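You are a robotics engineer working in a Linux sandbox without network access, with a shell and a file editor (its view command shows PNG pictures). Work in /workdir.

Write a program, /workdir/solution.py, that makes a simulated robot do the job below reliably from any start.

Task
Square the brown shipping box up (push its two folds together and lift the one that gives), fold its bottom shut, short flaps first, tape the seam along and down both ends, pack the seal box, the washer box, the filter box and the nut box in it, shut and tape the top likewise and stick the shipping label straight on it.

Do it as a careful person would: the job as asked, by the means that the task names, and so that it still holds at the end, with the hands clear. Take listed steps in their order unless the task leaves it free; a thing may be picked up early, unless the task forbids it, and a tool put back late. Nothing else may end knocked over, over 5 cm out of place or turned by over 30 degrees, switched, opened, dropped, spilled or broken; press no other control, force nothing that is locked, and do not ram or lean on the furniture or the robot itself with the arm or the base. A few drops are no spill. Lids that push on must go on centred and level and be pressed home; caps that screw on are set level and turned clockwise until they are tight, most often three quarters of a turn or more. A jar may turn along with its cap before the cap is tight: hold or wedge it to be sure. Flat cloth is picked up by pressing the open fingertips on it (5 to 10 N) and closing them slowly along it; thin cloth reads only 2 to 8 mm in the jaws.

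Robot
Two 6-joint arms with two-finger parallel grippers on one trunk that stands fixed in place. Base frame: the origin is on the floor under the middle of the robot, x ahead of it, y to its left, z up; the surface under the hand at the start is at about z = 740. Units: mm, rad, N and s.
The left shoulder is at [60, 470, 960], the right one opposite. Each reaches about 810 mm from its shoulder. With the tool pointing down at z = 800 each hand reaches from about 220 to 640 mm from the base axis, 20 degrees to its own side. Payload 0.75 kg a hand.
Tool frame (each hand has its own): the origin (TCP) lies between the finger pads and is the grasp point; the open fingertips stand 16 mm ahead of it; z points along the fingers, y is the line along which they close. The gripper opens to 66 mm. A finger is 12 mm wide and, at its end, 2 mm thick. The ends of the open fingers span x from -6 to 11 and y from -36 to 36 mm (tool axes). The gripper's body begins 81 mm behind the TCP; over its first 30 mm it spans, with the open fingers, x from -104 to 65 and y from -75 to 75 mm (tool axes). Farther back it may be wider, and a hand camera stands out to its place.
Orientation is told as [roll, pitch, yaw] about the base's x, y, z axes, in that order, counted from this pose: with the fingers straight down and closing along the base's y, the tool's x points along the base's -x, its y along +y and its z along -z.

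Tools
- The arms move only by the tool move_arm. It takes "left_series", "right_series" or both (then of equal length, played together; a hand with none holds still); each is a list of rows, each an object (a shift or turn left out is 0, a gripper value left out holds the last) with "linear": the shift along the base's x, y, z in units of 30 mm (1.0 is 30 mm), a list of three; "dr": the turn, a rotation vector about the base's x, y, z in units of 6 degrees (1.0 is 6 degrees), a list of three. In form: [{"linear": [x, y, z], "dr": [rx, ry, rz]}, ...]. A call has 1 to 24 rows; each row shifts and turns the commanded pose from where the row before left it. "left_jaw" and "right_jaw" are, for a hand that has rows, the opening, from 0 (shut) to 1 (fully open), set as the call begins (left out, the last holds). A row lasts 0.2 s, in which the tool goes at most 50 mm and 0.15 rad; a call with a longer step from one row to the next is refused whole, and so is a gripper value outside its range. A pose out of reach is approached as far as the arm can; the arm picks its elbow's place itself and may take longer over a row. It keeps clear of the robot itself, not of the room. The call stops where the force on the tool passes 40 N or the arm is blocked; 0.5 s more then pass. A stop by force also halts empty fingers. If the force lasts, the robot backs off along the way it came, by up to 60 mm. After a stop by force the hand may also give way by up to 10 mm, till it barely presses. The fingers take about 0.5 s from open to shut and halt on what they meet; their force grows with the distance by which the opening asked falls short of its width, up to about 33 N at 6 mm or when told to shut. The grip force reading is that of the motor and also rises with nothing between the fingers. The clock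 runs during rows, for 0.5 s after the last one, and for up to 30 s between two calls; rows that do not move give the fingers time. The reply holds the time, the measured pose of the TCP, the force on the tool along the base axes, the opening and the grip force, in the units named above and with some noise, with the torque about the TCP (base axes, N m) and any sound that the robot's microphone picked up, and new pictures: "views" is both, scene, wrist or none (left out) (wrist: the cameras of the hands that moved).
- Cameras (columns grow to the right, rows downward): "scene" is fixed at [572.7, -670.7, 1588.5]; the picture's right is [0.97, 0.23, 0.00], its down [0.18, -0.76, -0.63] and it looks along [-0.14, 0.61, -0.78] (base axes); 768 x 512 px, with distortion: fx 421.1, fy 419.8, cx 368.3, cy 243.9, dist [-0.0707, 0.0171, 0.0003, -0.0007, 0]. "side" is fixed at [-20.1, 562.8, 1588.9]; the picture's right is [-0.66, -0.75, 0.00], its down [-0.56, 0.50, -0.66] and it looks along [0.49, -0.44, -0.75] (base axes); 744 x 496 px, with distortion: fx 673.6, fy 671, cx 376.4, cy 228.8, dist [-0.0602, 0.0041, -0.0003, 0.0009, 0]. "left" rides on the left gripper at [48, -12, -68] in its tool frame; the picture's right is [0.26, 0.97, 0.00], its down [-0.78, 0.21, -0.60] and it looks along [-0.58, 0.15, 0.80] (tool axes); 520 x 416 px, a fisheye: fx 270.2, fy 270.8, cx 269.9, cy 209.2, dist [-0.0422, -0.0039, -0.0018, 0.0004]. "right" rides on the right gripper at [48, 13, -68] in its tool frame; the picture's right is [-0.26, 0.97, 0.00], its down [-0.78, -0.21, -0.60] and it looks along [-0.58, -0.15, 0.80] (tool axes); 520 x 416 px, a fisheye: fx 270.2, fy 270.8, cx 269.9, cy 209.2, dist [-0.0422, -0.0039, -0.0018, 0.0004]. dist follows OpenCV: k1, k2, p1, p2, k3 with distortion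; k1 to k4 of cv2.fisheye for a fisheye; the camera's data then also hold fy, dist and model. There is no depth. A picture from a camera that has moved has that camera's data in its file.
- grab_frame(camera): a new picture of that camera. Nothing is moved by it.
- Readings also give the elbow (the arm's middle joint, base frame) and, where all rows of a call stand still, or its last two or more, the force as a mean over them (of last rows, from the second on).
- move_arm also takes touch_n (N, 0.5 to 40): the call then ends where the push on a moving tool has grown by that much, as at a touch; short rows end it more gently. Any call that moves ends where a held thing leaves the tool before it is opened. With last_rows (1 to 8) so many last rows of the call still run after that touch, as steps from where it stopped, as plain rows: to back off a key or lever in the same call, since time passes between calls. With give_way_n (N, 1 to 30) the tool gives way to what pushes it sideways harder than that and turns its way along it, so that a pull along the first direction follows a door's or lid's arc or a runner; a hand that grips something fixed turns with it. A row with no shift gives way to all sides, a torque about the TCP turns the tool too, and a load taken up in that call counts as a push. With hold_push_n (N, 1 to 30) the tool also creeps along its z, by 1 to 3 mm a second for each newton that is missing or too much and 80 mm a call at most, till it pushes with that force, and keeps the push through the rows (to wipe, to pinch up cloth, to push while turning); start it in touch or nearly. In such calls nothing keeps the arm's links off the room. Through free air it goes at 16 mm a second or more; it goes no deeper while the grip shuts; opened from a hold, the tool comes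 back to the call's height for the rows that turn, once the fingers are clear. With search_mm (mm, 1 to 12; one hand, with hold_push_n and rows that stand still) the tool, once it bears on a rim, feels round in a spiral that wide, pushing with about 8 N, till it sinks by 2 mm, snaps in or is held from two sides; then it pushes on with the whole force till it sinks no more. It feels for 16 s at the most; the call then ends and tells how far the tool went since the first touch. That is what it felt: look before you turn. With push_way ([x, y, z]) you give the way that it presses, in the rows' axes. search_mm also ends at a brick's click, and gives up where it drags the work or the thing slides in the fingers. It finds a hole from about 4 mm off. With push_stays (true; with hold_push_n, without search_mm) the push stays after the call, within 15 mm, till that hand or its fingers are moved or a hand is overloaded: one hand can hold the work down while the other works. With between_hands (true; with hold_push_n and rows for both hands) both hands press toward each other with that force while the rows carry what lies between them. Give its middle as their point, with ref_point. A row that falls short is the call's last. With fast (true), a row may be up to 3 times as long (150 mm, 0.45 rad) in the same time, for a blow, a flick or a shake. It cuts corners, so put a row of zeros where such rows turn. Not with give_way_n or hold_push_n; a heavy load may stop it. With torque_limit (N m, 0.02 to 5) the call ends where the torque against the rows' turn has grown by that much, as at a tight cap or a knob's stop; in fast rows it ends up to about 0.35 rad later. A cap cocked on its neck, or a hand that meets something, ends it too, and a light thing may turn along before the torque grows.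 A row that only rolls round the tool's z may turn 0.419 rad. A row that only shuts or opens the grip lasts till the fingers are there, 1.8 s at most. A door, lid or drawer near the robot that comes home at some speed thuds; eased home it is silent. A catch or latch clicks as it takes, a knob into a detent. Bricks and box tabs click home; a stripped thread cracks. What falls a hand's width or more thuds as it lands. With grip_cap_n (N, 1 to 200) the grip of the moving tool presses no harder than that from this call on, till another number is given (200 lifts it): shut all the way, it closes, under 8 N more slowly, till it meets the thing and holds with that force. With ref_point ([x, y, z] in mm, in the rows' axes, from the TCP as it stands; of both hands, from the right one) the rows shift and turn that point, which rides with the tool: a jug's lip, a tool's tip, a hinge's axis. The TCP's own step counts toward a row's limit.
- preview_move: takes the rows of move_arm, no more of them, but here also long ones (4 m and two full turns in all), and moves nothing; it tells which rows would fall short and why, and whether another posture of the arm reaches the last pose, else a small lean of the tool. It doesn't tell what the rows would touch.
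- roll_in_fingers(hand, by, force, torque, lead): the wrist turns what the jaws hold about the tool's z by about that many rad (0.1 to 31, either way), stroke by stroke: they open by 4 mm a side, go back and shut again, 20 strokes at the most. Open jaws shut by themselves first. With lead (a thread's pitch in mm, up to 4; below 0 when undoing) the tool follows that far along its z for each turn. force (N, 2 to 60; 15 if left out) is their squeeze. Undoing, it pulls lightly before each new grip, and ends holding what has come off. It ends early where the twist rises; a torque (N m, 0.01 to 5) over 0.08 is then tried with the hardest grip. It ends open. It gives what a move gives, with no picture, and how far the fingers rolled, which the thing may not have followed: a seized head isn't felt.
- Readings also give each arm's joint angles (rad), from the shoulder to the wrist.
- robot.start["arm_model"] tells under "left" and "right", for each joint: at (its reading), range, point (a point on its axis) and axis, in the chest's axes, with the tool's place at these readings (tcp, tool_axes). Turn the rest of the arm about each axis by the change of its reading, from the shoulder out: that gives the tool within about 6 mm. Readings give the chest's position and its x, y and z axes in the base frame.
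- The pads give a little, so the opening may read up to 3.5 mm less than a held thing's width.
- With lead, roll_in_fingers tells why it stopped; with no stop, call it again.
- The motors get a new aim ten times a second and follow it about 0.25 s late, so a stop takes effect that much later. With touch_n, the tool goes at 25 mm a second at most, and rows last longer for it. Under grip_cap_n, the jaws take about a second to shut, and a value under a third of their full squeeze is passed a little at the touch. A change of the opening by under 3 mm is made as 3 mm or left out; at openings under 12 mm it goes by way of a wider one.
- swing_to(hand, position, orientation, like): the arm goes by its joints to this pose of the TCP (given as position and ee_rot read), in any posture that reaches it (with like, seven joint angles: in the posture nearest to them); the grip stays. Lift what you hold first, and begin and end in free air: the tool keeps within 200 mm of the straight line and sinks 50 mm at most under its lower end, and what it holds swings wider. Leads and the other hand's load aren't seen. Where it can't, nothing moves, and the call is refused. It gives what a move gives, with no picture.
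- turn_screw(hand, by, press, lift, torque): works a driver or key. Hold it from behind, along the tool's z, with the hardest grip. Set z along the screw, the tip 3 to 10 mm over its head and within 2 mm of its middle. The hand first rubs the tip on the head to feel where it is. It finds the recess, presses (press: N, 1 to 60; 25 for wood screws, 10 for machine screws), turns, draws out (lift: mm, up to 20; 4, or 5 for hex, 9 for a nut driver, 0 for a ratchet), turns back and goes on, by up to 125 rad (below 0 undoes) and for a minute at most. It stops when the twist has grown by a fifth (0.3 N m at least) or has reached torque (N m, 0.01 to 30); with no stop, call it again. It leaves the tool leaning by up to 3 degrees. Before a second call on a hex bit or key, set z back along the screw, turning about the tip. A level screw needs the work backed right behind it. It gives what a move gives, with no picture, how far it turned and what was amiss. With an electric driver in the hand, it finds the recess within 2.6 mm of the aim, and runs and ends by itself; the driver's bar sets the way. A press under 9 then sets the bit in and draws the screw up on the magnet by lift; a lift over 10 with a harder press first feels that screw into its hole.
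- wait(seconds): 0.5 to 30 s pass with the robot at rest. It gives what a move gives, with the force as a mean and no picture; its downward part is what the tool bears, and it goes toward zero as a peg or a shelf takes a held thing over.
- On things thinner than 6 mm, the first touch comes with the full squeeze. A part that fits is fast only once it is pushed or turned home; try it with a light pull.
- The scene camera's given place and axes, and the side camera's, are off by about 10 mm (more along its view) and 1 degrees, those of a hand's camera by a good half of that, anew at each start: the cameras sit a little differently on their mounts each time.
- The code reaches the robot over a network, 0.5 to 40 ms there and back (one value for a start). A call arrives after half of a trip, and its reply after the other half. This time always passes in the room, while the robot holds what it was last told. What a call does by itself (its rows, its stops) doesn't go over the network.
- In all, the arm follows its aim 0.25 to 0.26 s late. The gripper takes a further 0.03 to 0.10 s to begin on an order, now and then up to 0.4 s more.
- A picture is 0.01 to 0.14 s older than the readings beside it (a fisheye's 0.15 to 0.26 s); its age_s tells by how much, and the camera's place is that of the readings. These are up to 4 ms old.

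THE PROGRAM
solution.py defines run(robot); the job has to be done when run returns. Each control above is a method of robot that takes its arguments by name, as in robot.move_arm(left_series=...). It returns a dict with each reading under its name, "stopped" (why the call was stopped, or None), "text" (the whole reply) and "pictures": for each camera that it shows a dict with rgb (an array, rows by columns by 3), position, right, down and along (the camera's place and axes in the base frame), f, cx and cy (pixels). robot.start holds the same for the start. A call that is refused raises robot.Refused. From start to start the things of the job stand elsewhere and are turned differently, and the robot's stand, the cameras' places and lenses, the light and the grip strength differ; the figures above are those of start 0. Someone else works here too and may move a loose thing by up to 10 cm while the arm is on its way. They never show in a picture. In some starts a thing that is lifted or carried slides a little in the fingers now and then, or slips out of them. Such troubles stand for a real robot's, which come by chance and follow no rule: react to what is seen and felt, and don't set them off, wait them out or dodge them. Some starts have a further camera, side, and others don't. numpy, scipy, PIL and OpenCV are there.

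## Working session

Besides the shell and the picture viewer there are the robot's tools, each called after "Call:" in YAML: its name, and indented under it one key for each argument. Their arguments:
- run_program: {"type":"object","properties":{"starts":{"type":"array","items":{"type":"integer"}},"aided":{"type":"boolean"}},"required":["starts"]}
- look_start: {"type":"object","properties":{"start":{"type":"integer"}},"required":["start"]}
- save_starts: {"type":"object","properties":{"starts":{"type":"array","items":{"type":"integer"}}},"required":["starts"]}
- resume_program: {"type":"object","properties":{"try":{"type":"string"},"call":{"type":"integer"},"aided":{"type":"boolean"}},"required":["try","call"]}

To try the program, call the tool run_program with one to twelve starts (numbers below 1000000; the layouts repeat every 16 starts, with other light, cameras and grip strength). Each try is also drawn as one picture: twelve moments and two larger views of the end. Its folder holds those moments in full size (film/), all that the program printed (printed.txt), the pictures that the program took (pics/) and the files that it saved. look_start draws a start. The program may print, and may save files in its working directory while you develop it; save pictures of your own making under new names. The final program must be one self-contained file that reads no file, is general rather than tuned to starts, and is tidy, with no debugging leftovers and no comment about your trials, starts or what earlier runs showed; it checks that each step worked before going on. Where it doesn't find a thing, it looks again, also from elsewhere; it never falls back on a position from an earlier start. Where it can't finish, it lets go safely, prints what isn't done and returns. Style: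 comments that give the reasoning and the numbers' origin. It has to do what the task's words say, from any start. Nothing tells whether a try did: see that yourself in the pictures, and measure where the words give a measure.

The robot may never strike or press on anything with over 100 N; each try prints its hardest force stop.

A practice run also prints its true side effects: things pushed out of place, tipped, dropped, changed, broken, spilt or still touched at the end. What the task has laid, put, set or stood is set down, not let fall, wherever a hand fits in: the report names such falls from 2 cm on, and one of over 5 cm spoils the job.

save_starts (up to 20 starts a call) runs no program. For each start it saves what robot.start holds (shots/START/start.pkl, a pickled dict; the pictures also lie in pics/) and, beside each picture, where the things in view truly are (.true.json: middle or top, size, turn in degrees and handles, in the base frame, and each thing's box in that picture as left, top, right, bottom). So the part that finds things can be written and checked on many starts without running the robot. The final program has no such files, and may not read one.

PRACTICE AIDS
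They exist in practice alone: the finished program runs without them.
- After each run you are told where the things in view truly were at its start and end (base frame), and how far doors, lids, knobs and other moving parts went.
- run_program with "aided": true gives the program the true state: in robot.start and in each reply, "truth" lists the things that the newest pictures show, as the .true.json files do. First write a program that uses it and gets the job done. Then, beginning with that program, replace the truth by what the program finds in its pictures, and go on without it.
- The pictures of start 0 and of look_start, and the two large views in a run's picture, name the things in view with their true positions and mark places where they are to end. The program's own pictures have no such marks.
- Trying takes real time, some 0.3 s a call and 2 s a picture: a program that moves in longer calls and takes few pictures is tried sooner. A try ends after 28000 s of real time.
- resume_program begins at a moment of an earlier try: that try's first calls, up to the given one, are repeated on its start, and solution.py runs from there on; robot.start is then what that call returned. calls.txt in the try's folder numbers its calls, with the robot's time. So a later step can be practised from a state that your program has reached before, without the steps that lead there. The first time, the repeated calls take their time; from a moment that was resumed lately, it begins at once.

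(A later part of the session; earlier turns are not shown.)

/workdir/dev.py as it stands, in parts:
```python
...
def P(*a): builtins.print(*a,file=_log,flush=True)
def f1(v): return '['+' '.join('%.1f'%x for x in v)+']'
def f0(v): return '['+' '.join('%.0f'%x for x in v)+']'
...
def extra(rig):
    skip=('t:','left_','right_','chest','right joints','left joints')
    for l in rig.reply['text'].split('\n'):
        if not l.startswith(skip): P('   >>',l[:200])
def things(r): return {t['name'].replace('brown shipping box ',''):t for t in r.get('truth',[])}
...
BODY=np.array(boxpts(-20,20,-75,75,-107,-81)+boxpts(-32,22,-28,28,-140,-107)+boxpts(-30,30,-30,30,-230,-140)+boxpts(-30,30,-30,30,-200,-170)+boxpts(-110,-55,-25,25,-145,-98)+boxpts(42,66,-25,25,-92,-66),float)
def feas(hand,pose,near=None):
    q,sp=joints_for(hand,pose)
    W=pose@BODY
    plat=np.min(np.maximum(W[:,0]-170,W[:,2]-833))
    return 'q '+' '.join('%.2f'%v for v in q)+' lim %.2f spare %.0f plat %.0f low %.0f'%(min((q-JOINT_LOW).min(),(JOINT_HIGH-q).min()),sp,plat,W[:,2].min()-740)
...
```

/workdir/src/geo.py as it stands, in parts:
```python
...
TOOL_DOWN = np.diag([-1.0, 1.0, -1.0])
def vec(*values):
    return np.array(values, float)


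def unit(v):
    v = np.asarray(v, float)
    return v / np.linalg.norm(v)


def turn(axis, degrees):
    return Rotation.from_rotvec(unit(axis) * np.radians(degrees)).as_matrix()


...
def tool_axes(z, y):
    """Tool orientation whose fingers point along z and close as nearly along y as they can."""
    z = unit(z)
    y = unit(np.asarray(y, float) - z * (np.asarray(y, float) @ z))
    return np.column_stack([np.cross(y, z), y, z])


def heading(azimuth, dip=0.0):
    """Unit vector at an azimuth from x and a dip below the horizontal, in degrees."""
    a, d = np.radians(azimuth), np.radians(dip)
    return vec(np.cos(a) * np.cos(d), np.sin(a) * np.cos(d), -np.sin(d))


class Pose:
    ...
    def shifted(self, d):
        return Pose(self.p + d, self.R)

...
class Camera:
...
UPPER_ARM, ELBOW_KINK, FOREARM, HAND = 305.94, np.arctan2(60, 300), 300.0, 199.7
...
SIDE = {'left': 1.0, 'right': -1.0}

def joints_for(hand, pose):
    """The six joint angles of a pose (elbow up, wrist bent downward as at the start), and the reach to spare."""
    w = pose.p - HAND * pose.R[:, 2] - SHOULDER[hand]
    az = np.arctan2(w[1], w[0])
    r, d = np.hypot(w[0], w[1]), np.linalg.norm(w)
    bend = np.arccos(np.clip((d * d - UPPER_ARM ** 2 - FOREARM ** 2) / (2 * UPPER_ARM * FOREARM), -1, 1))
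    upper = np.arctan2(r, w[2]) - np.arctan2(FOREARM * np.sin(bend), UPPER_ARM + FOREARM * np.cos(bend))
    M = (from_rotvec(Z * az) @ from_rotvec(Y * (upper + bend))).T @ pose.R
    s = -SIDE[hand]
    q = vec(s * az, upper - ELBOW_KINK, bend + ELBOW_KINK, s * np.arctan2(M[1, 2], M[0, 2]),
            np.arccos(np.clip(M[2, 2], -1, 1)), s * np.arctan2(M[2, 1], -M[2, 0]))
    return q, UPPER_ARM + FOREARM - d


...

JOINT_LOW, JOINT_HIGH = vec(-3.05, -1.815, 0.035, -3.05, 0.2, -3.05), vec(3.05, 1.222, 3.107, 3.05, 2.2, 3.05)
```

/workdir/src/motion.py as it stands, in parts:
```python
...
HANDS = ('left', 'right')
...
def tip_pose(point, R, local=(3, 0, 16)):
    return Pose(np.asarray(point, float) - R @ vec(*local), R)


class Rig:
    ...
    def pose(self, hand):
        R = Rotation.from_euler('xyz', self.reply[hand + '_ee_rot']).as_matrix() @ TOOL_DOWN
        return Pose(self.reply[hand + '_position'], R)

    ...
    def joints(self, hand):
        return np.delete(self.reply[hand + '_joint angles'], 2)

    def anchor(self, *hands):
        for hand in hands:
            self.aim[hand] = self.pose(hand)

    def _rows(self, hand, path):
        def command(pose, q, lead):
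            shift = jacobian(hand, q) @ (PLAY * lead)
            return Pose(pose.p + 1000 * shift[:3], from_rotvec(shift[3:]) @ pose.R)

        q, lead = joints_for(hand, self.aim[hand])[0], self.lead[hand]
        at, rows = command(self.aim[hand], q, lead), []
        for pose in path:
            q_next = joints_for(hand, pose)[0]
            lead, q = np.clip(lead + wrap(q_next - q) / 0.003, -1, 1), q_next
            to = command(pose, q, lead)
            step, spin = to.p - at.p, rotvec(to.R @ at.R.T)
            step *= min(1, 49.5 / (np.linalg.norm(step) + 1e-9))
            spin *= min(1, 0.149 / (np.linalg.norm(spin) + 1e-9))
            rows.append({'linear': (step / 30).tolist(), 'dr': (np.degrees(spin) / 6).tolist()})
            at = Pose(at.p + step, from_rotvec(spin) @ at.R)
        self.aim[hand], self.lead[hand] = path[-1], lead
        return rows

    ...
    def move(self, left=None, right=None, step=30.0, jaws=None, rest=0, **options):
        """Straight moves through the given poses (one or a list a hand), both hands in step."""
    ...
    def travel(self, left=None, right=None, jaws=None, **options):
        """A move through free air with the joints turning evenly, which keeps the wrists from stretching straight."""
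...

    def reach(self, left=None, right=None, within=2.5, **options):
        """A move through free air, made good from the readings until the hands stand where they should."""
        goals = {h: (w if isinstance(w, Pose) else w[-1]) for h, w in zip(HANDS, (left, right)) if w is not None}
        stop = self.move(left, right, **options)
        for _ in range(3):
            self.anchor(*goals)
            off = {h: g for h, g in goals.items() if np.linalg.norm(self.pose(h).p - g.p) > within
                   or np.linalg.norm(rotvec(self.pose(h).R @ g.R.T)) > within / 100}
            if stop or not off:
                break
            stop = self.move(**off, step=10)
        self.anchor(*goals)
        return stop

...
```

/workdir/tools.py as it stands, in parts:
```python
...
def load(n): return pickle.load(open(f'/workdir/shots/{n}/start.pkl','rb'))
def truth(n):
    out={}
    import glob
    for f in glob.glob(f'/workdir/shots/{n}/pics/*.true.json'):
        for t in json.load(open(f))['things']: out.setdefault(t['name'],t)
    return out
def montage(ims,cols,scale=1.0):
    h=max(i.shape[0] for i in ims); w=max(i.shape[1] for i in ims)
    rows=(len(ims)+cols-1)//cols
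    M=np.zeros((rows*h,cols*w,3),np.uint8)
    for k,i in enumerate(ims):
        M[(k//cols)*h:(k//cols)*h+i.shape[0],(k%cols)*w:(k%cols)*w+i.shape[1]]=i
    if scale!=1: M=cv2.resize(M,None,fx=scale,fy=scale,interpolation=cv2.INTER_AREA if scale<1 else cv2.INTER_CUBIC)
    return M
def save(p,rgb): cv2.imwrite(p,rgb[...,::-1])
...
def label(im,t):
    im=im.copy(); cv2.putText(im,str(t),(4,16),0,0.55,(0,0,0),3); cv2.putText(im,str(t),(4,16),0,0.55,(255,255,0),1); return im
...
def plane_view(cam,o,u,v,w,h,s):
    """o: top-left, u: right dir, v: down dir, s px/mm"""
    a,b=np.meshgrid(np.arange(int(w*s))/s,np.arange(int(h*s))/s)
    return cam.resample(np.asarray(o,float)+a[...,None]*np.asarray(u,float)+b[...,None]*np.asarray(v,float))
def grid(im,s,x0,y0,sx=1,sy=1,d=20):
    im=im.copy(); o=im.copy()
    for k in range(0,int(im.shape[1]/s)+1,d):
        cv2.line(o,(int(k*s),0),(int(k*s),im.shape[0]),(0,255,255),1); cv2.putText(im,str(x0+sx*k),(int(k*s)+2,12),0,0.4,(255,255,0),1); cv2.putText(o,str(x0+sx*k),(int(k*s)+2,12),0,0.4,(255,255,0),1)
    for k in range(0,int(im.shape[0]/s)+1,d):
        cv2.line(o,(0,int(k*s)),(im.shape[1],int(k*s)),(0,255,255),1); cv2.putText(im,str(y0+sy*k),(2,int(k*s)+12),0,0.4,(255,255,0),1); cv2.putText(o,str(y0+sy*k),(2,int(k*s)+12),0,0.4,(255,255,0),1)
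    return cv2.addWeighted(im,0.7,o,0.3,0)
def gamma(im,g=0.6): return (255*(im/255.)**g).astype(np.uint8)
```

```bash
cd /workdir; cat >> dev.py <<'E'
CAM={h:Pose([48,-12.5*SIDE[h],-68],Rotation.from_matrix(np.column_stack([[0.26*SIDE[h],0.966,0],[-0.776,0.207*SIDE[h],-0.596],[-0.576,0.154*SIDE[h],0.803]])).as_matrix()) for h in HANDS}
def view_pose(hand,eye,target,R):
    """tool of orientation R placed so that its camera is at eye"""
    return Pose(np.asarray(eye,float)-R@CAM[hand].p,R)
E
./py -c "
from dev import *
for eye,az,dip,roll in (((440,-320,950),20,90,0),((500,-350,900),10,88,0),((520,-360,850),10,80,0),((530,-290,860),0,75,0),((600,-360,860),0,100,0),((530,-430,890),60,70,0)):
    R=tool_axes(heading(az,dip),heading(az+90)); p=view_pose('right',eye,0,R); print(f0(p@vec(0,0,16)),feas('right',p))
"
cat > solution.py <<'E'
import sys
sys.path.insert(0,'/workdir')
from dev import *
def run(robot):
    rig=Rig(robot); pics={}
    for k,(eye,az,dip) in enumerate((((380,-320,960),20,100),((470,-345,900),10,100),((490,-350,870),0,90),((480,-410,920),70,85),((470,-240,860),-50,75),((300,-332,880),10,100))):
        R=tool_axes(heading(az,dip),heading(az+90)); p=view_pose('right',eye,0,R)
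        rig.travel(right=p); rig.move(right=p,rest=1); extra(rig)
        pics[k]=robot.grab_frame(camera='right')['pictures']['right']
    pickle.dump(pics,open('pics.pkl','wb'))
E
./py -c "
from dev import *
for eye,az,dip in (((380,-320,960),20,100),((470,-345,900),10,100),((490,-350,870),0,90),((480,-410,920),70,85),((470,-240,860),-50,75),((300,-332,880),10,100)):
    R=tool_axes(heading(az,dip),heading(az+90)); p=view_pose('right',eye,0,R); print(f0(p@vec(0,0,16)),feas('right',p))
"
```

```text
[489 -315 866] q 0.35 0.44 1.55 0.00 1.15 -0.00 lim 0.78 spare 134 plat 249 low 208
[552 -353 818] q 0.23 0.64 1.38 -0.00 1.09 0.06 lim 0.58 spare 102 plat 309 low 157
[583 -362 776] q 0.21 0.72 1.41 -0.01 0.84 0.04 lim 0.51 spare 108 plat 326 low 105
[598 -302 791] q 0.33 0.74 1.33 -0.11 0.83 0.40 lim 0.48 spare 94 plat 335 low 113
[633 -372 769] q 0.16 1.34 0.20 0.03 1.78 0.16 lim -0.12 spare -12 plat 412 low 117
[578 -372 827] q 0.07 0.60 1.47 0.37 0.90 -1.18 lim 0.62 spare 119 plat 312 low 142
[415 -321 869] q 0.39 0.34 1.72 0.01 1.26 0.04 lim 0.88 spare 166 plat 189 low 217
[504 -352 809] q 0.25 0.66 1.39 0.01 1.26 0.07 lim 0.56 spare 105 plat 280 low 157
[538 -362 786] q 0.22 0.67 1.45 -0.00 1.02 0.22 lim 0.55 spare 114 plat 302 low 128
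[511 -362 841] q 0.20 0.47 1.60 0.09 1.03 -1.07 lim 0.75 spare 143 plat 260 low 176
[504 -300 791] q 0.48 0.59 1.60 -0.33 0.91 1.55 lim 0.63 spare 144 plat 244 low 113
[334 -339 789] q 0.42 0.30 2.14 0.05 0.88 0.20 lim 0.68 spare 263 plat 110 low 137
```

```bash
cd /workdir; sed -i 's/(((380,-320,960),20,100).*((300,-332,880),10,100))):/(((380,-320,960),20,100),((480,-345,925),10,105),((440,-350,910),0,85),((520,-420,925),80,90),((490,-230,905),-60,80),((300,-332,930),10,100))):/' solution.py; grep -n eye solution.py | head -1; ./py -c "
from dev import *
for eye,az,dip in (((380,-320,960),20,100),((480,-345,925),10,105),((440,-350,910),0,85),((520,-420,925),80,90),((490,-230,905),-60,80),((300,-332,930),10,100)):
    R=tool_axes(heading(az,dip),heading(az+90)); p=view_pose('right',eye,0,R); print(f0(p@vec(0,0,16)),feas('right',p))
"
```

```text
6:    for k,(eye,az,dip) in enumerate((((380,-320,960),20,100),((480,-345,925),10,105),((440,-350,910),0,85),((520,-420,925),80,90),((490,-230,905),-60,80),((300,-332,930),10,100))):
[415 -321 869] q 0.39 0.34 1.72 0.01 1.26 0.04 lim 0.88 spare 166 plat 189 low 217
[506 -353 831] q 0.25 0.70 1.25 0.02 1.45 0.07 lim 0.52 spare 83 plat 290 low 173
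[495 -362 831] q 0.25 0.42 1.72 -0.03 0.91 0.27 lim 0.71 spare 168 plat 250 low 166
[541 -375 841] q 0.20 0.58 1.40 0.00 1.16 -1.20 lim 0.64 spare 107 plat 293 low 183
[510 -290 831] q 0.46 0.58 1.47 -0.20 1.10 1.59 lim 0.65 spare 118 plat 255 low 160
[334 -339 839] q 0.42 0.17 2.10 0.05 1.04 0.21 lim 0.84 spare 253 plat 110 low 187
```

Call:
run_program:
  starts: [4]

```text
start 4: the program ran to its end; ended at 20 s after 18 calls; force stops 0; side effects: none; picture: runs/022_start4/film.png
truly, at the start (base frame, mm): brown shipping box middle [410.0, 50.0, 742.0], turned -90.0 degrees; seal box middle [631.0, 421.0, 764.0], turned 150.0 degrees; brown shipping box inside top [365.0, 50.0, 818.0], turned -90.0 degrees; washer box middle [579.0, 336.0, 766.0], turned 145.0 degrees; filter box middle [521.0, 489.0, 763.0], turned 147.0 degrees; nut box middle [468.0, 405.0, 765.0], turned 151.0 degrees; shipping label middle [450.0, -450.0, 821.0], turned -90.0 degrees; brown shipping box back bottom flap middle [321.0, -100.0, 751.0], turned to 0.0 degrees (shut 90.0, open 0.0); brown shipping box back wall middle [410.0, -100.0, 751.0], turned to 178.0 degrees (shut 90.0, open 0.0); brown shipping box front bottom flap middle [321.0, 50.0, 742.0], turned to 0.0 degrees (shut 90.0, open 0.0); brown shipping box left bottom flap middle [325.0, 85.0, 748.0], turned to 0.0 degrees (shut 90.0, open 0.0); brown shipping box back top flap middle [499.0, -100.0, 751.0], turned to 0.0 degrees (shut 90.0, open 0.0); brown shipping box left wall middle [410.0, 85.0, 748.0], turned to 2.0 degrees (shut 90.0, open 0.0); brown shipping box front top flap middle [499.0, 50.0, 742.0], turned to 0.0 degrees (shut 90.0, open 0.0); brown shipping box left top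 flap middle [495.0, 85.0, 748.0], turned to 0.0 degrees (shut 90.0, open 0.0); red tape gun middle [410.0, -315.0, 775.0], turned 0.0 degrees
truly, at the end (base frame, mm): brown shipping box middle [410.0, 50.0, 742.0], turned -90.0 degrees; seal box middle [631.0, 421.0, 764.0], turned 150.0 degrees; brown shipping box inside top [365.0, 50.0, 818.0], turned -90.0 degrees; washer box middle [579.0, 336.0, 766.0], turned 145.0 degrees; filter box middle [521.0, 489.0, 763.0], turned 147.0 degrees; nut box middle [468.0, 405.0, 765.0], turned 151.0 degrees; shipping label middle [450.0, -450.0, 821.0], turned -90.0 degrees; red tape gun middle [410.0, -315.0, 775.0], turned 0.0 degrees; tape gun board middle [415.0, -385.0, 743.0], turned -90.0 degrees; label feeder middle [476.0, -450.0, 783.0], turned -90.0 degrees; brown shipping box right bottom flap middle [325.0, -135.0, 744.0], turned to -0.0 degrees (shut 90.0, open 0.0); brown shipping box back bottom flap middle [321.0, -100.0, 751.0], turned to 0.0 degrees (shut 90.0, open 0.0); brown shipping box back wall middle [410.0, -100.0, 751.0], turned to 178.0 degrees (shut 90.0, open 0.0); brown shipping box right top flap middle [495.0, -135.0, 744.0], turned to -0.0 degrees (shut 90.0, open 0.0); brown shipping box back top flap middle [499.0, -100.0, 751.0], turned to 0.0 degrees (shut 90.0, open 0.0); order board middle [554.0, 410.0, 743.0], turned 58.0 degrees
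truly, parts that move: brown shipping box back bottom flap turns from 90 (shut) to 0 (open) degrees: 0 at the start, 0 to 0 on the way, 0 at the end; brown shipping box back wall turns from 90 (shut) to 0 (open) degrees: 178 at the start, 178 to 178 on the way, 178 at the end; brown shipping box front bottom flap turns from 90 (shut) to 0 (open) degrees: 0 at the start, 0 to 0 on the way, 0 at the end; brown shipping box left bottom flap turns from 90 (shut) to 0 (open) degrees: 0 at the start, 0 to 0 on the way, 0 at the end; brown shipping box back top flap turns from 90 (shut) to 0 (open) degrees: 0 at the start, 0 to 0 on the way, 0 at the end; brown shipping box left wall turns from 90 (shut) to 0 (open) degrees: 2 at the start, 2 to 2 on the way, 2 at the end; brown shipping box front top flap turns from 90 (shut) to 0 (open) degrees: 0 at the start, 0 to 0 on the way, 0 at the end; brown shipping box left top flap turns from 90 (shut) to 0 (open) degrees: 0 at the start, 0 to 0 on the way, 0 at the end
```

```bash
cd /workdir; ./last; cat > tmp/v.py <<'E'
from tools import *
import glob
p=pickle.load(open(sorted(glob.glob('runs/*'))[-1]+'/pics.pkl','rb'))
ims=[label(gamma(np.array(p[k]['rgb']),0.7),k) for k in p]
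save('tmp/a.png',montage(ims,3,1.1))
E
./py tmp/v.py
```

```text
== 022_start4  (18 calls)
```

View /workdir/tmp/a.png

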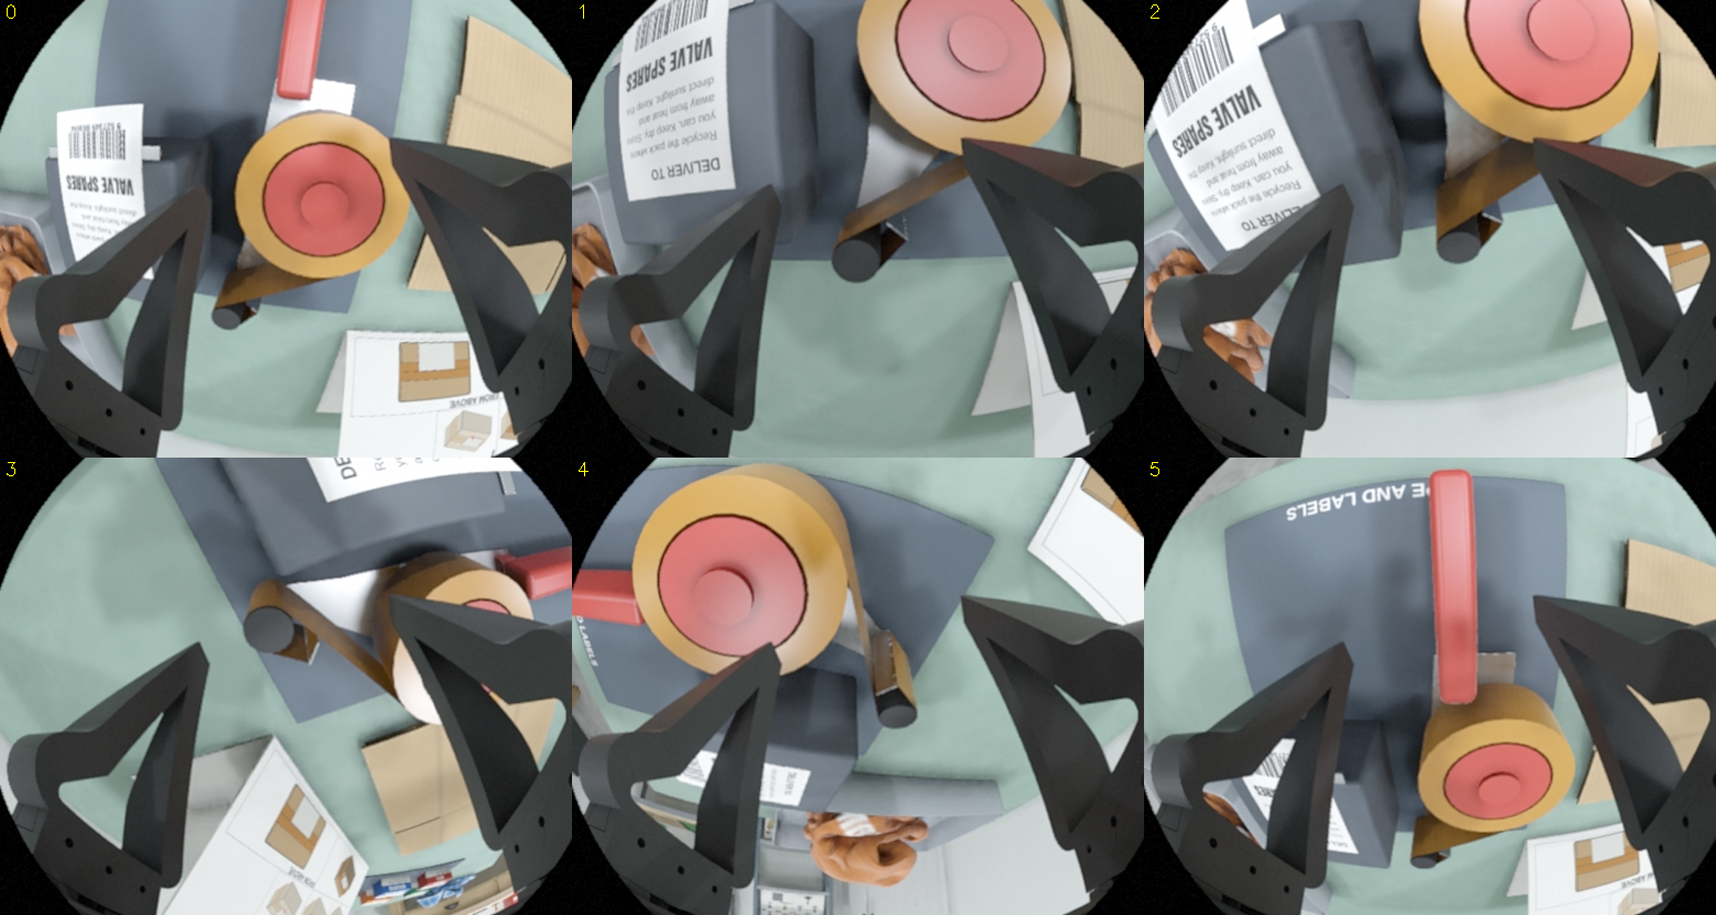

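```bash
cd /workdir; cat > tmp/v.py <<'E'
from tools import *
p=pickle.load(open('runs/022_start4/pics.pkl','rb'))
def z(k,x,y,w=130,h=120): return cv2.resize(gamma(np.array(p[k]['rgb']),0.5)[y-h//2:y+h//2,x-w//2:x+w//2],None,fx=4,fy=4,interpolation=cv2.INTER_LANCZOS4)
c=Camera(p[1]); v=grid(gamma(plane_view(c,(440,-260,800),X,-Y,130,120,4)),4,440,-260,1,-1,10)
c=Camera(p[4]); w=grid(gamma(plane_view(c,(440,-260,800),X,-Y,130,120,4)),4,440,-260,1,-1,10)
save('tmp/a.png',montage([z(1,280,205),z(3,275,150),z(4,280,185),z(2,305,190),v,w],3))
E
./py tmp/v.py
```

```text
(no output)
```

View /workdir/tmp/a.png

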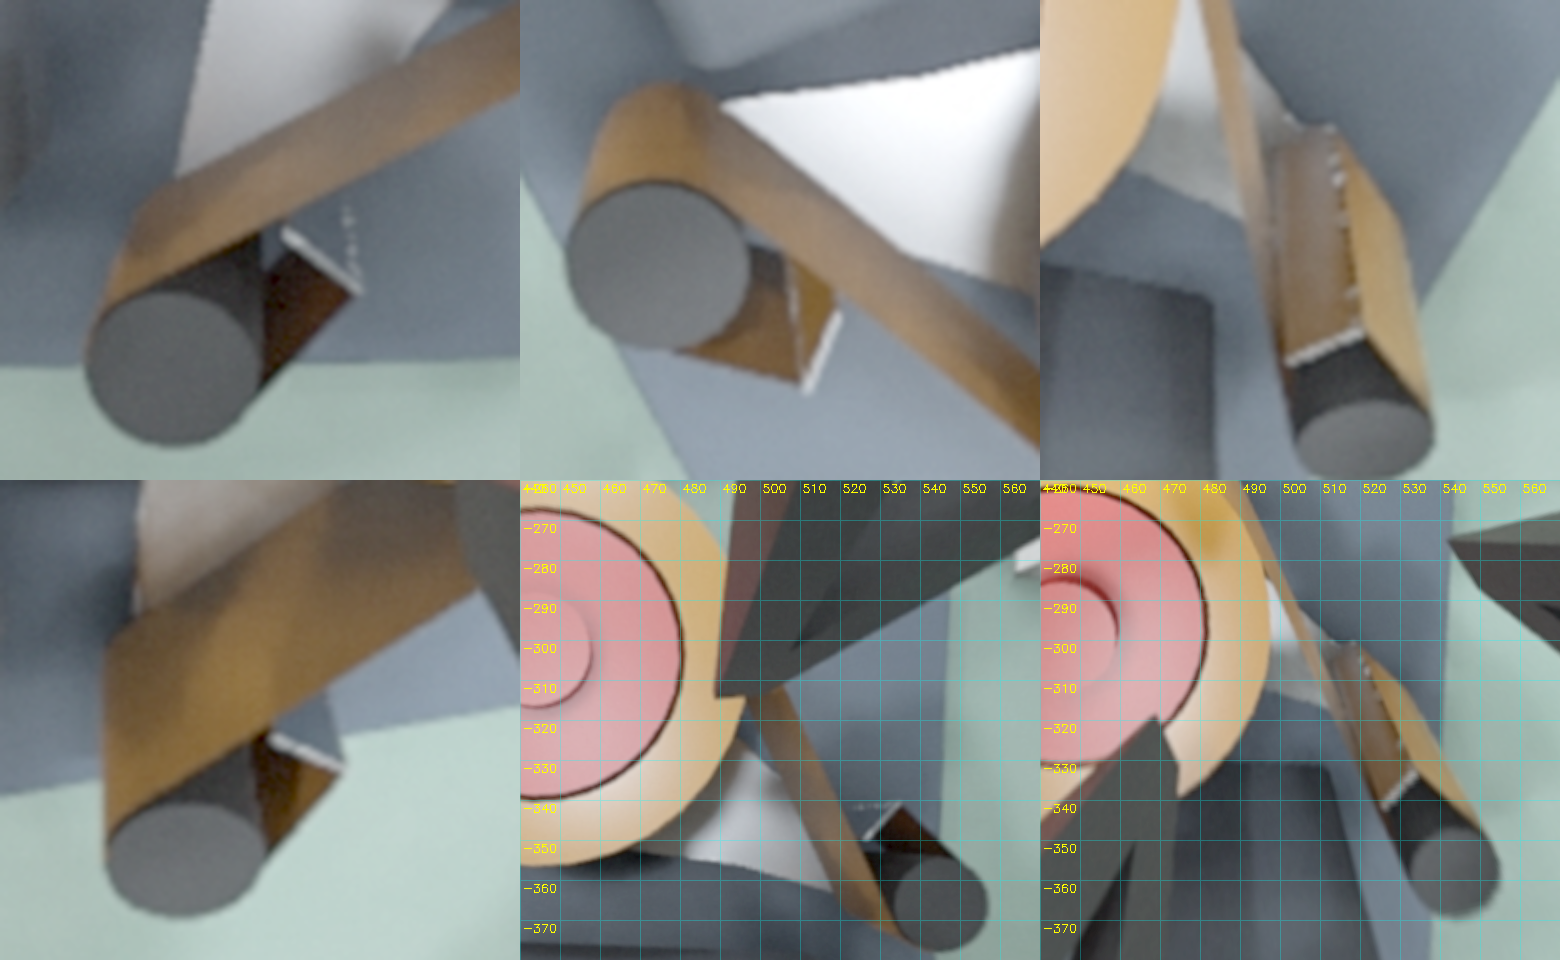

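```bash
cd /workdir; cat > tmp/v.py <<'E'
from tools import *
for n in range(16):
    T=truth(n); g=lambda k:T.get(k,{})
    b=g('brown shipping box'); gun=g('red tape gun'); ob=g('order board'); lb=g('shipping label')
    it=[g(k+' box') for k in ('seal','washer','filter','nut')]
    c=lambda t:'(%d,%d|%d)'%(t['centre'][0],t['centre'][1],t['yaw']) if t else '-'
    print(n,'box',c(b),'gun',c(gun),'lab',c(lb),'ob',c(ob),'items',' '.join(c(t) for t in it))
names=set()
for n in range(16): names|=set(truth(n))
print([k for k in names if 'shipping box' not in k])
E
./py tmp/v.py
```

```text
0 box (438,69|-101) gun - lab (439,-465|-94) ob (519,392|-136) items (442,400|-44) (513,470|-49) (533,307|-47) (604,377|-43)
1 box (388,7|-77) gun - lab (464,-464|-89) ob (514,342|-102) items (445,306|-10) (465,404|-15) (572,279|-13) (593,377|-9)
2 box (431,-61|-94) gun - lab (487,-555|-87) ob - items (535,318|-86) (635,322|-91) (539,188|-89) (639,192|-85)
3 box (445,50|-110) gun - lab (482,-448|-96) ob - items (622,430|164) (592,334|159) (499,470|161) (468,375|165)
4 box (410,50|-90) gun (410,-315|0) lab (450,-450|-90) ob - items (631,421|150) (579,336|145) (521,489|147) (468,405|151)
5 box (500,33|-88) gun - lab (486,-518|-92) ob (542,343|11) items (603,293|103) (504,275|98) (578,421|100) (480,403|104)
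6 box (422,221|-107) gun (436,-233|0) lab (475,-368|-90) ob - items (540,552|-175) (544,452|180) (410,546|-178) (415,446|-174)
7 box (420,195|-105) gun (415,-237|2) lab (459,-371|-88) ob (384,507|0) items (434,447|92) (334,447|87) (434,577|89) (334,577|93)
8 box (499,9|-95) gun - lab (543,-457|-87) ob - items (633,361|133) (557,296|128) (548,460|130) (472,394|134)
9 box (447,26|-81) gun - lab (488,-503|-93) ob - items (623,387|-154) (664,296|-159) (504,334|-157) (545,242|-153)
10 box (427,35|-90) gun - lab (485,-515|-88) ob - items (672,292|104) (575,271|99) (644,419|101) (547,398|105)
11 box (429,104|-94) gun - lab (499,-413|-86) ob (505,418|88) items (567,466|180) (563,366|175) (437,471|177) (433,371|-179)
12 box (402,85|-107) gun (410,-265|0) lab (450,-400|-90) ob - items (556,424|-174) (564,324|-179) (427,415|-177) (434,315|-173)
13 box (473,56|-108) gun - lab (503,-499|-86) ob (458,315|-82) items (405,257|10) (391,356|5) (534,276|7) (520,375|11)
14 box (410,100|-90) gun (411,-265|0) lab (450,-400|-90) ob - items (412,472|-116) (500,424|-121) (351,357|-119) (439,310|-115)
15 box (489,-34|-106) gun - lab (486,-560|-93) ob - items (621,311|-173) (629,211|-178) (491,300|-176) (499,200|-172)
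['shipping label', 'order board', 'red tape gun', 'washer box', 'seal box', 'filter box', 'wiping cloth', 'nut box']
```

```bash
cd /workdir; python3 - <<'E'
s=open('src/geo.py').read()
s=s.replace('''def joints_for(hand, pose):
    """The six joint angles of a pose (elbow up, wrist bent downward as at the start), and the reach to spare."""''','''def joints_for(hand, pose, bent=1):
    """The six joint angles of a pose (elbow up, wrist bent down for 1, up for -1), and the reach to spare."""''')
s=s.replace('''    q = vec(s * az, upper - ELBOW_KINK, bend + ELBOW_KINK, s * np.arctan2(M[1, 2], M[0, 2]),
            np.arccos(np.clip(M[2, 2], -1, 1)), s * np.arctan2(M[2, 1], -M[2, 0]))''','''    q = vec(s * az, upper - ELBOW_KINK, bend + ELBOW_KINK, s * np.arctan2(bent * M[1, 2], bent * M[0, 2]),
            bent * np.arccos(np.clip(M[2, 2], -1, 1)), s * np.arctan2(bent * M[2, 1], -bent * M[2, 0]))''')
s=s.replace("-3.05, 0.2, -3.05)","-3.05, -1.83, -3.05)")
open('src/geo.py','w').write(s)
s=open('src/motion.py').read()
s=s.replace("joints_for(hand, self.aim[hand])","self.solve(hand, self.aim[hand])").replace("self.solve(hand, self.aim[hand])[0]","self.solve(hand, self.aim[hand])")
s=s.replace("joints_for(hand, pose)[0]","self.solve(hand, pose)")
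s=s.replace('''    def anchor(''','''    def solve(self, hand, pose):
        return joints_for(hand, pose, np.sign(self.joints(hand)[4]))[0]

    def anchor(''')
s=s.replace('''    def reach(self''','''    def swing(self, hand, pose, bent):
        """Goes by the joints into the posture with the wrist bent the given way, which rows cannot change."""
        like = np.insert(joints_for(hand, pose, bent)[0], 2, 0.0)
        angles = Rotation.from_matrix(pose.R @ TOOL_DOWN).as_euler('xyz')
        self.reply = self.robot.swing_to(hand=hand, position=pose.p.tolist(), orientation=angles.tolist(),
                                         like=like.tolist())
        self.aim[hand], self.lead[hand] = pose, np.zeros(6)
        return self.reply['stopped']

    def reach(self''')
open('src/motion.py','w').write(s)
s=open('dev.py').read()
s=s.replace("def feas(hand,pose,near=None):\n    q,sp=joints_for(hand,pose)","def feas(hand,pose,bent=1):\n    q,sp=joints_for(hand,pose,bent)")
open('dev.py','w').write(s)
E
grep -n solve src/motion.py; cat > tmp/v.py <<'E'
from dev import *
def gun_tool(B,x,z,tau,delta=90,lever=197):
    d=B.R[:,0]; u=np.sin(np.radians(tau))*d-np.cos(np.radians(tau))*Z; v=np.cos(np.radians(tau))*d+np.sin(np.radians(tau))*Z; w=np.cross(u,v)
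    G=Pose(B@vec(x,0,z),np.column_stack([u,v,w]))
    return G@Pose([-lever,33,-10],tool_axes(heading(0,delta),Y))
for c in ((420,-20),(420,30)):
 for al in (-35,-45,-55):
  for top in (920,846):
    B=Pose([*c,top],turn(Z,al))
    path=[(125,-55,0),(125,12,0)]+[(x,12,t) for x,t in zip(np.linspace(110,-125,9),[0,0,0,0,10,25,40,50,55])]+[(-125,-75,55),(-125,-75,30)]
    Q=[joints_for('right',gun_tool(B,*p),-1) for p in path]; q=np.array([a for a,b in Q])
    print(c,al,top,'spare %.0f'%min(b for a,b in Q),'q3 %.2f..%.2f q4 %.2f..%.2f q5 %.2f..%.2f'%(q[:,3].min(),q[:,3].max(),q[:,4].min(),q[:,4].max(),q[:,5].min(),q[:,5].max()))
E
./py tmp/v.py
```

```text
32:    def solve(self, hand, pose):
44:        q, lead = self.solve(hand, self.aim[hand]), self.lead[hand]
47:            q_next = self.solve(hand, pose)
103:            q = [self.solve(hand, pose) for pose in [self.aim[hand]] + way]
(420, -20) -35 920 spare 142 q3 -0.99..0.93 q4 -0.85..-0.40 q5 -2.62..3.14
(420, -20) -35 846 spare 154 q3 -0.77..0.78 q4 -0.97..-0.62 q5 -2.82..3.07
(420, -20) -45 920 spare 87 q3 -0.58..1.21 q4 -0.86..-0.40 q5 -3.02..3.09
(420, -20) -45 846 spare 97 q3 -0.41..1.06 q4 -0.94..-0.63 q5 -3.07..3.11
(420, -20) -55 920 spare 32 q3 0.02..1.46 q4 -0.92..-0.42 q5 0.79..3.13
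(420, -20) -55 846 spare 41 q3 0.01..1.32 q4 -0.95..-0.66 q5 1.01..3.13
(420, 30) -35 920 spare 94 q3 -0.94..1.06 q4 -0.76..-0.34 q5 -2.75..2.96
(420, 30) -35 846 spare 105 q3 -0.69..0.88 q4 -0.86..-0.55 q5 -2.91..2.96
(420, 30) -45 920 spare 39 q3 -0.39..1.39 q4 -0.79..-0.36 q5 -3.05..3.05
(420, 30) -45 846 spare 48 q3 -0.26..1.21 q4 -0.85..-0.57 q5 -3.09..3.09
(420, 30) -55 920 spare -17 q3 0.20..1.72 q4 -0.89..-0.40 q5 0.38..2.97
(420, 30) -55 846 spare -8 q3 0.16..1.62 q4 -0.88..-0.62 q5 0.53..3.03
```

```bash
cd /workdir; cat > src/boxwork.py <<'E'
from motion import *

# The box: half sizes over the walls, flap length, and the hinges' places from its middle (mm).
HALF_L, HALF_W, HALF_H, FLAP, BOARD = 113.5, 78.5, 52.75, 76.0, 3.5
TABLE = 740.0
SPOT, SPOT_YAW = vec(420, -20), -56.0


def hand_axes(azimuth, dip, roll=0.0):
    return tool_axes(heading(azimuth, dip), heading(azimuth + 90)) @ turn(Z, roll)


def touching(point, normal, R, width=0.0):
    """Tool pose whose fingertips, `width` apart, just touch the plane through `point` with this outward normal."""
    reach = 6 * abs(R[:, 0] @ normal) + (2 + width / 2) * abs(R[:, 1] @ normal)
    return tip_pose(point + normal * reach, R, (2, 0, 16))


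def clamp_pose(box, side, spot, across, prefer, squeeze, flip=1):
    """Open fingertips on an end wall: at `spot` and lined up along `across` (box axes), leaning towards `prefer`."""
    out, y = box.R[:, 0] * side, box.R @ across
    lean = np.cross(y, out)
    angle = np.clip(np.arctan2(prefer @ lean, -prefer @ out), -0.8, 0.8)
    R = tool_axes(-out * np.cos(angle) + lean * np.sin(angle), y * flip)
    return touching(box @ vec(side * (HALF_L - squeeze), *spot), out, R)


def flap_pose(top, out, hinge, along, angle, radius, R, sink=0.0):
    """Fingertips on the outer face of a flap folded inward by `angle`; `out` and `hinge` are in the top's axes."""
    a = np.radians(angle)
    normal = np.cos(a) * out + np.sin(a) * Z
    point = hinge + along + radius * (np.cos(a) * Z - np.sin(a) * out) + (BOARD / 2 - sink) * normal
    return touching(top @ point, top.R @ normal, R)
E
cat >> dev.py <<'E'
from boxwork import *
def true_box(rig,look=True):
    if look:
        rig.robot.grab_frame(camera='side'); rig.robot.grab_frame(camera='scene'); rig.reply=rig.robot.wait(seconds=0.5)
    T=things(rig.reply); T['front wall']=T.get('brown shipping box')
    m={'front wall':(0,-76.75,0),'back wall':(0,76.75,0),'left wall':(111.75,0,0),'right wall':(-111.75,0,0)}
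    for w,(x,y,h) in {'front':(0,-76.75,51),'back':(0,76.75,51),'left':(111.75,0,47),'right':(-111.75,0,47)}.items():
        for e,s in (('top',1),('bottom',-1)):
            t=T.get(f'{w} {e} flap')
            if t:
                a=np.radians(t['now']); o=unit([x,y,0]); m[f'{w} {e} flap']=vec(x,y,s*h)+38*(np.cos(a)*s*Z-np.sin(a)*o)
    ks=[k for k in m if T.get(k)]
    A=np.array([m[k] for k in ks],float); Bp=np.array([T[k]['centre'] for k in ks],float)
    R=Rotation.align_vectors(Bp-Bp.mean(0),A-A.mean(0))[0].as_matrix()
    B=Pose(Bp.mean(0)-R@A.mean(0),R)
    P('   truebox',f1(B.p),'L',np.round(R[:,0],2).tolist(),'H',np.round(R[:,2],2).tolist(),'n',len(ks),'res %.1f'%np.abs(B@A-Bp).max())
    return B
def true_top(B):
    d=B.R[:,0]*np.sign(-B.R[1,0]); return Pose(B.p+HALF_H*Z,turn(Z,np.degrees(np.arctan2(d[1],d[0]))))
def check(hand,path,bent=1):
    Q=[joints_for(hand,p,bent) for p in path]; q=np.array([a for a,b in Q]); W=np.vstack([p@BODY for p in path])
    return '%s spare %.0f q3 %.2f..%.2f q4 %.2f..%.2f q5 %.2f..%.2f plat %.0f low %.0f'%(hand,min(b for a,b in Q),q[:,3].min(),q[:,3].max(),q[:,4].min(),q[:,4].max(),q[:,5].min(),q[:,5].max(),np.maximum(W[:,0]-170,W[:,2]-833).min(),W[:,2].min())
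E
cat > exp1.py <<'E'
from dev import *
PREF={'left':heading(-88,22),'right':heading(92,22)}
def standup_paths(B):
    end=Pose([*SPOT,TABLE+127],turn(Z,SPOT_YAW+90)@np.column_stack([Y,X,-Z]))
    yaw0=np.degrees(np.arctan2(B.R[1,0],B.R[0,0]))
    boxes=[B,B.shifted(15*Z)]
    for s in np.linspace(0,1,10)[1:]:
        R=turn(Z,s*(SPOT_YAW+180-yaw0))@B.R@turn(X,90*s)
        z=TABLE+15+127*abs(R[2,2])+78.5*abs(R[2,1])
        p=B.p+(end.p-B.p)*min(1,1.5*s); boxes.append(Pose([p[0],p[1],z],R))
    boxes.append(boxes[-1].shifted(-17*Z))
    pose=lambda h,b,sq:clamp_pose(b,SIDE[h],(25,-12),Z,PREF[h],sq,SIDE[h])
    return boxes,pose
def short_paths(T):
    ways={}
    al=np.degrees(np.arctan2(T.R[1,0],T.R[0,0]))
    for h in HANDS:
        o=-SIDE[h]*X; way=[]
        for a in (-25,0,15,30,45,60,75,90,105,120,134):
            R=hand_axes(al,np.interp(a,[0,90],[58,66])) if h=='left' else hand_axes(al+np.interp(a,[30,100],[160,178]),np.interp(a,[0,100],[50,62]))
            way.append(flap_pose(T,o,111.75*o-5.75*Z,0,a,np.interp(a,[45,134],[52,30]),R))
        ways[h]=way
    return ways
def long_paths(T):
    ways={}
    al=np.degrees(np.arctan2(T.R[1,0],T.R[0,0]))
    for h in HANDS:
        o=SIDE[h]*Y; R=hand_axes(al-20,56) if h=='left' else hand_axes(al+98,58)
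        ways[h]=[flap_pose(T,o,76.75*o-1.75*Z,0,a,np.interp(a,[30,90],[52,42]),R) for a in (-25,0,15,30,45,60,75,90)]
    return ways
if __name__=='__main__':
    B=Pose([465,45,818.5],np.column_stack([Y,Z,X]))
    boxes,pose=standup_paths(B)
    for h in HANDS: print(check(h,[pose(h,b,10) for b in boxes]), f1(pose(h,B,0).R[:,0]))
    print(boxes[-1].R)
    for z in (919.75,845.5):
        T=Pose([*SPOT,z],turn(Z,SPOT_YAW))
        for f in (short_paths,long_paths):
            for h,w in f(T).items(): print(z,f.__name__,check(h,w))
E
./py exp1.py
```

```text
left spare 194 q3 1.54..2.07 q4 1.06..1.36 q5 -2.42..-1.17 plat 143 low 802 [0.0 0.4 -0.9]
right spare 88 q3 1.39..1.80 q4 0.96..1.60 q5 -2.33..-0.82 plat 208 low 802 [0.0 -0.4 -0.9]
[[-0.6  0.8  0. ]
 [ 0.8  0.6  0. ]
 [ 0.   0.  -1. ]]
919.75 short_paths left spare 128 q3 0.03..0.06 q4 0.62..0.82 q5 -0.11..-0.07 plat 130 low 947
919.75 short_paths right spare 41 q3 0.49..0.71 q4 1.29..1.45 q5 -1.63..-1.44 plat 233 low 941
919.75 long_paths left spare 51 q3 0.38..0.42 q4 0.84..1.04 q5 -0.81..-0.72 plat 186 low 955
919.75 long_paths right spare 144 q3 -0.25..-0.19 q4 0.64..0.74 q5 0.35..0.45 plat 132 low 959
845.5 short_paths left spare 147 q3 0.04..0.10 q4 0.38..0.61 q5 -0.15..-0.08 plat 96 low 873
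845.5 short_paths right spare 55 q3 0.51..0.75 q4 1.13..1.28 q5 -1.72..-1.57 plat 233 low 867
845.5 long_paths left spare 71 q3 0.45..0.49 q4 0.67..0.86 q5 -0.92..-0.83 plat 186 low 881
845.5 long_paths right spare 165 q3 -0.36..-0.26 q4 0.44..0.52 q5 0.43..0.58 plat 90 low 884
```

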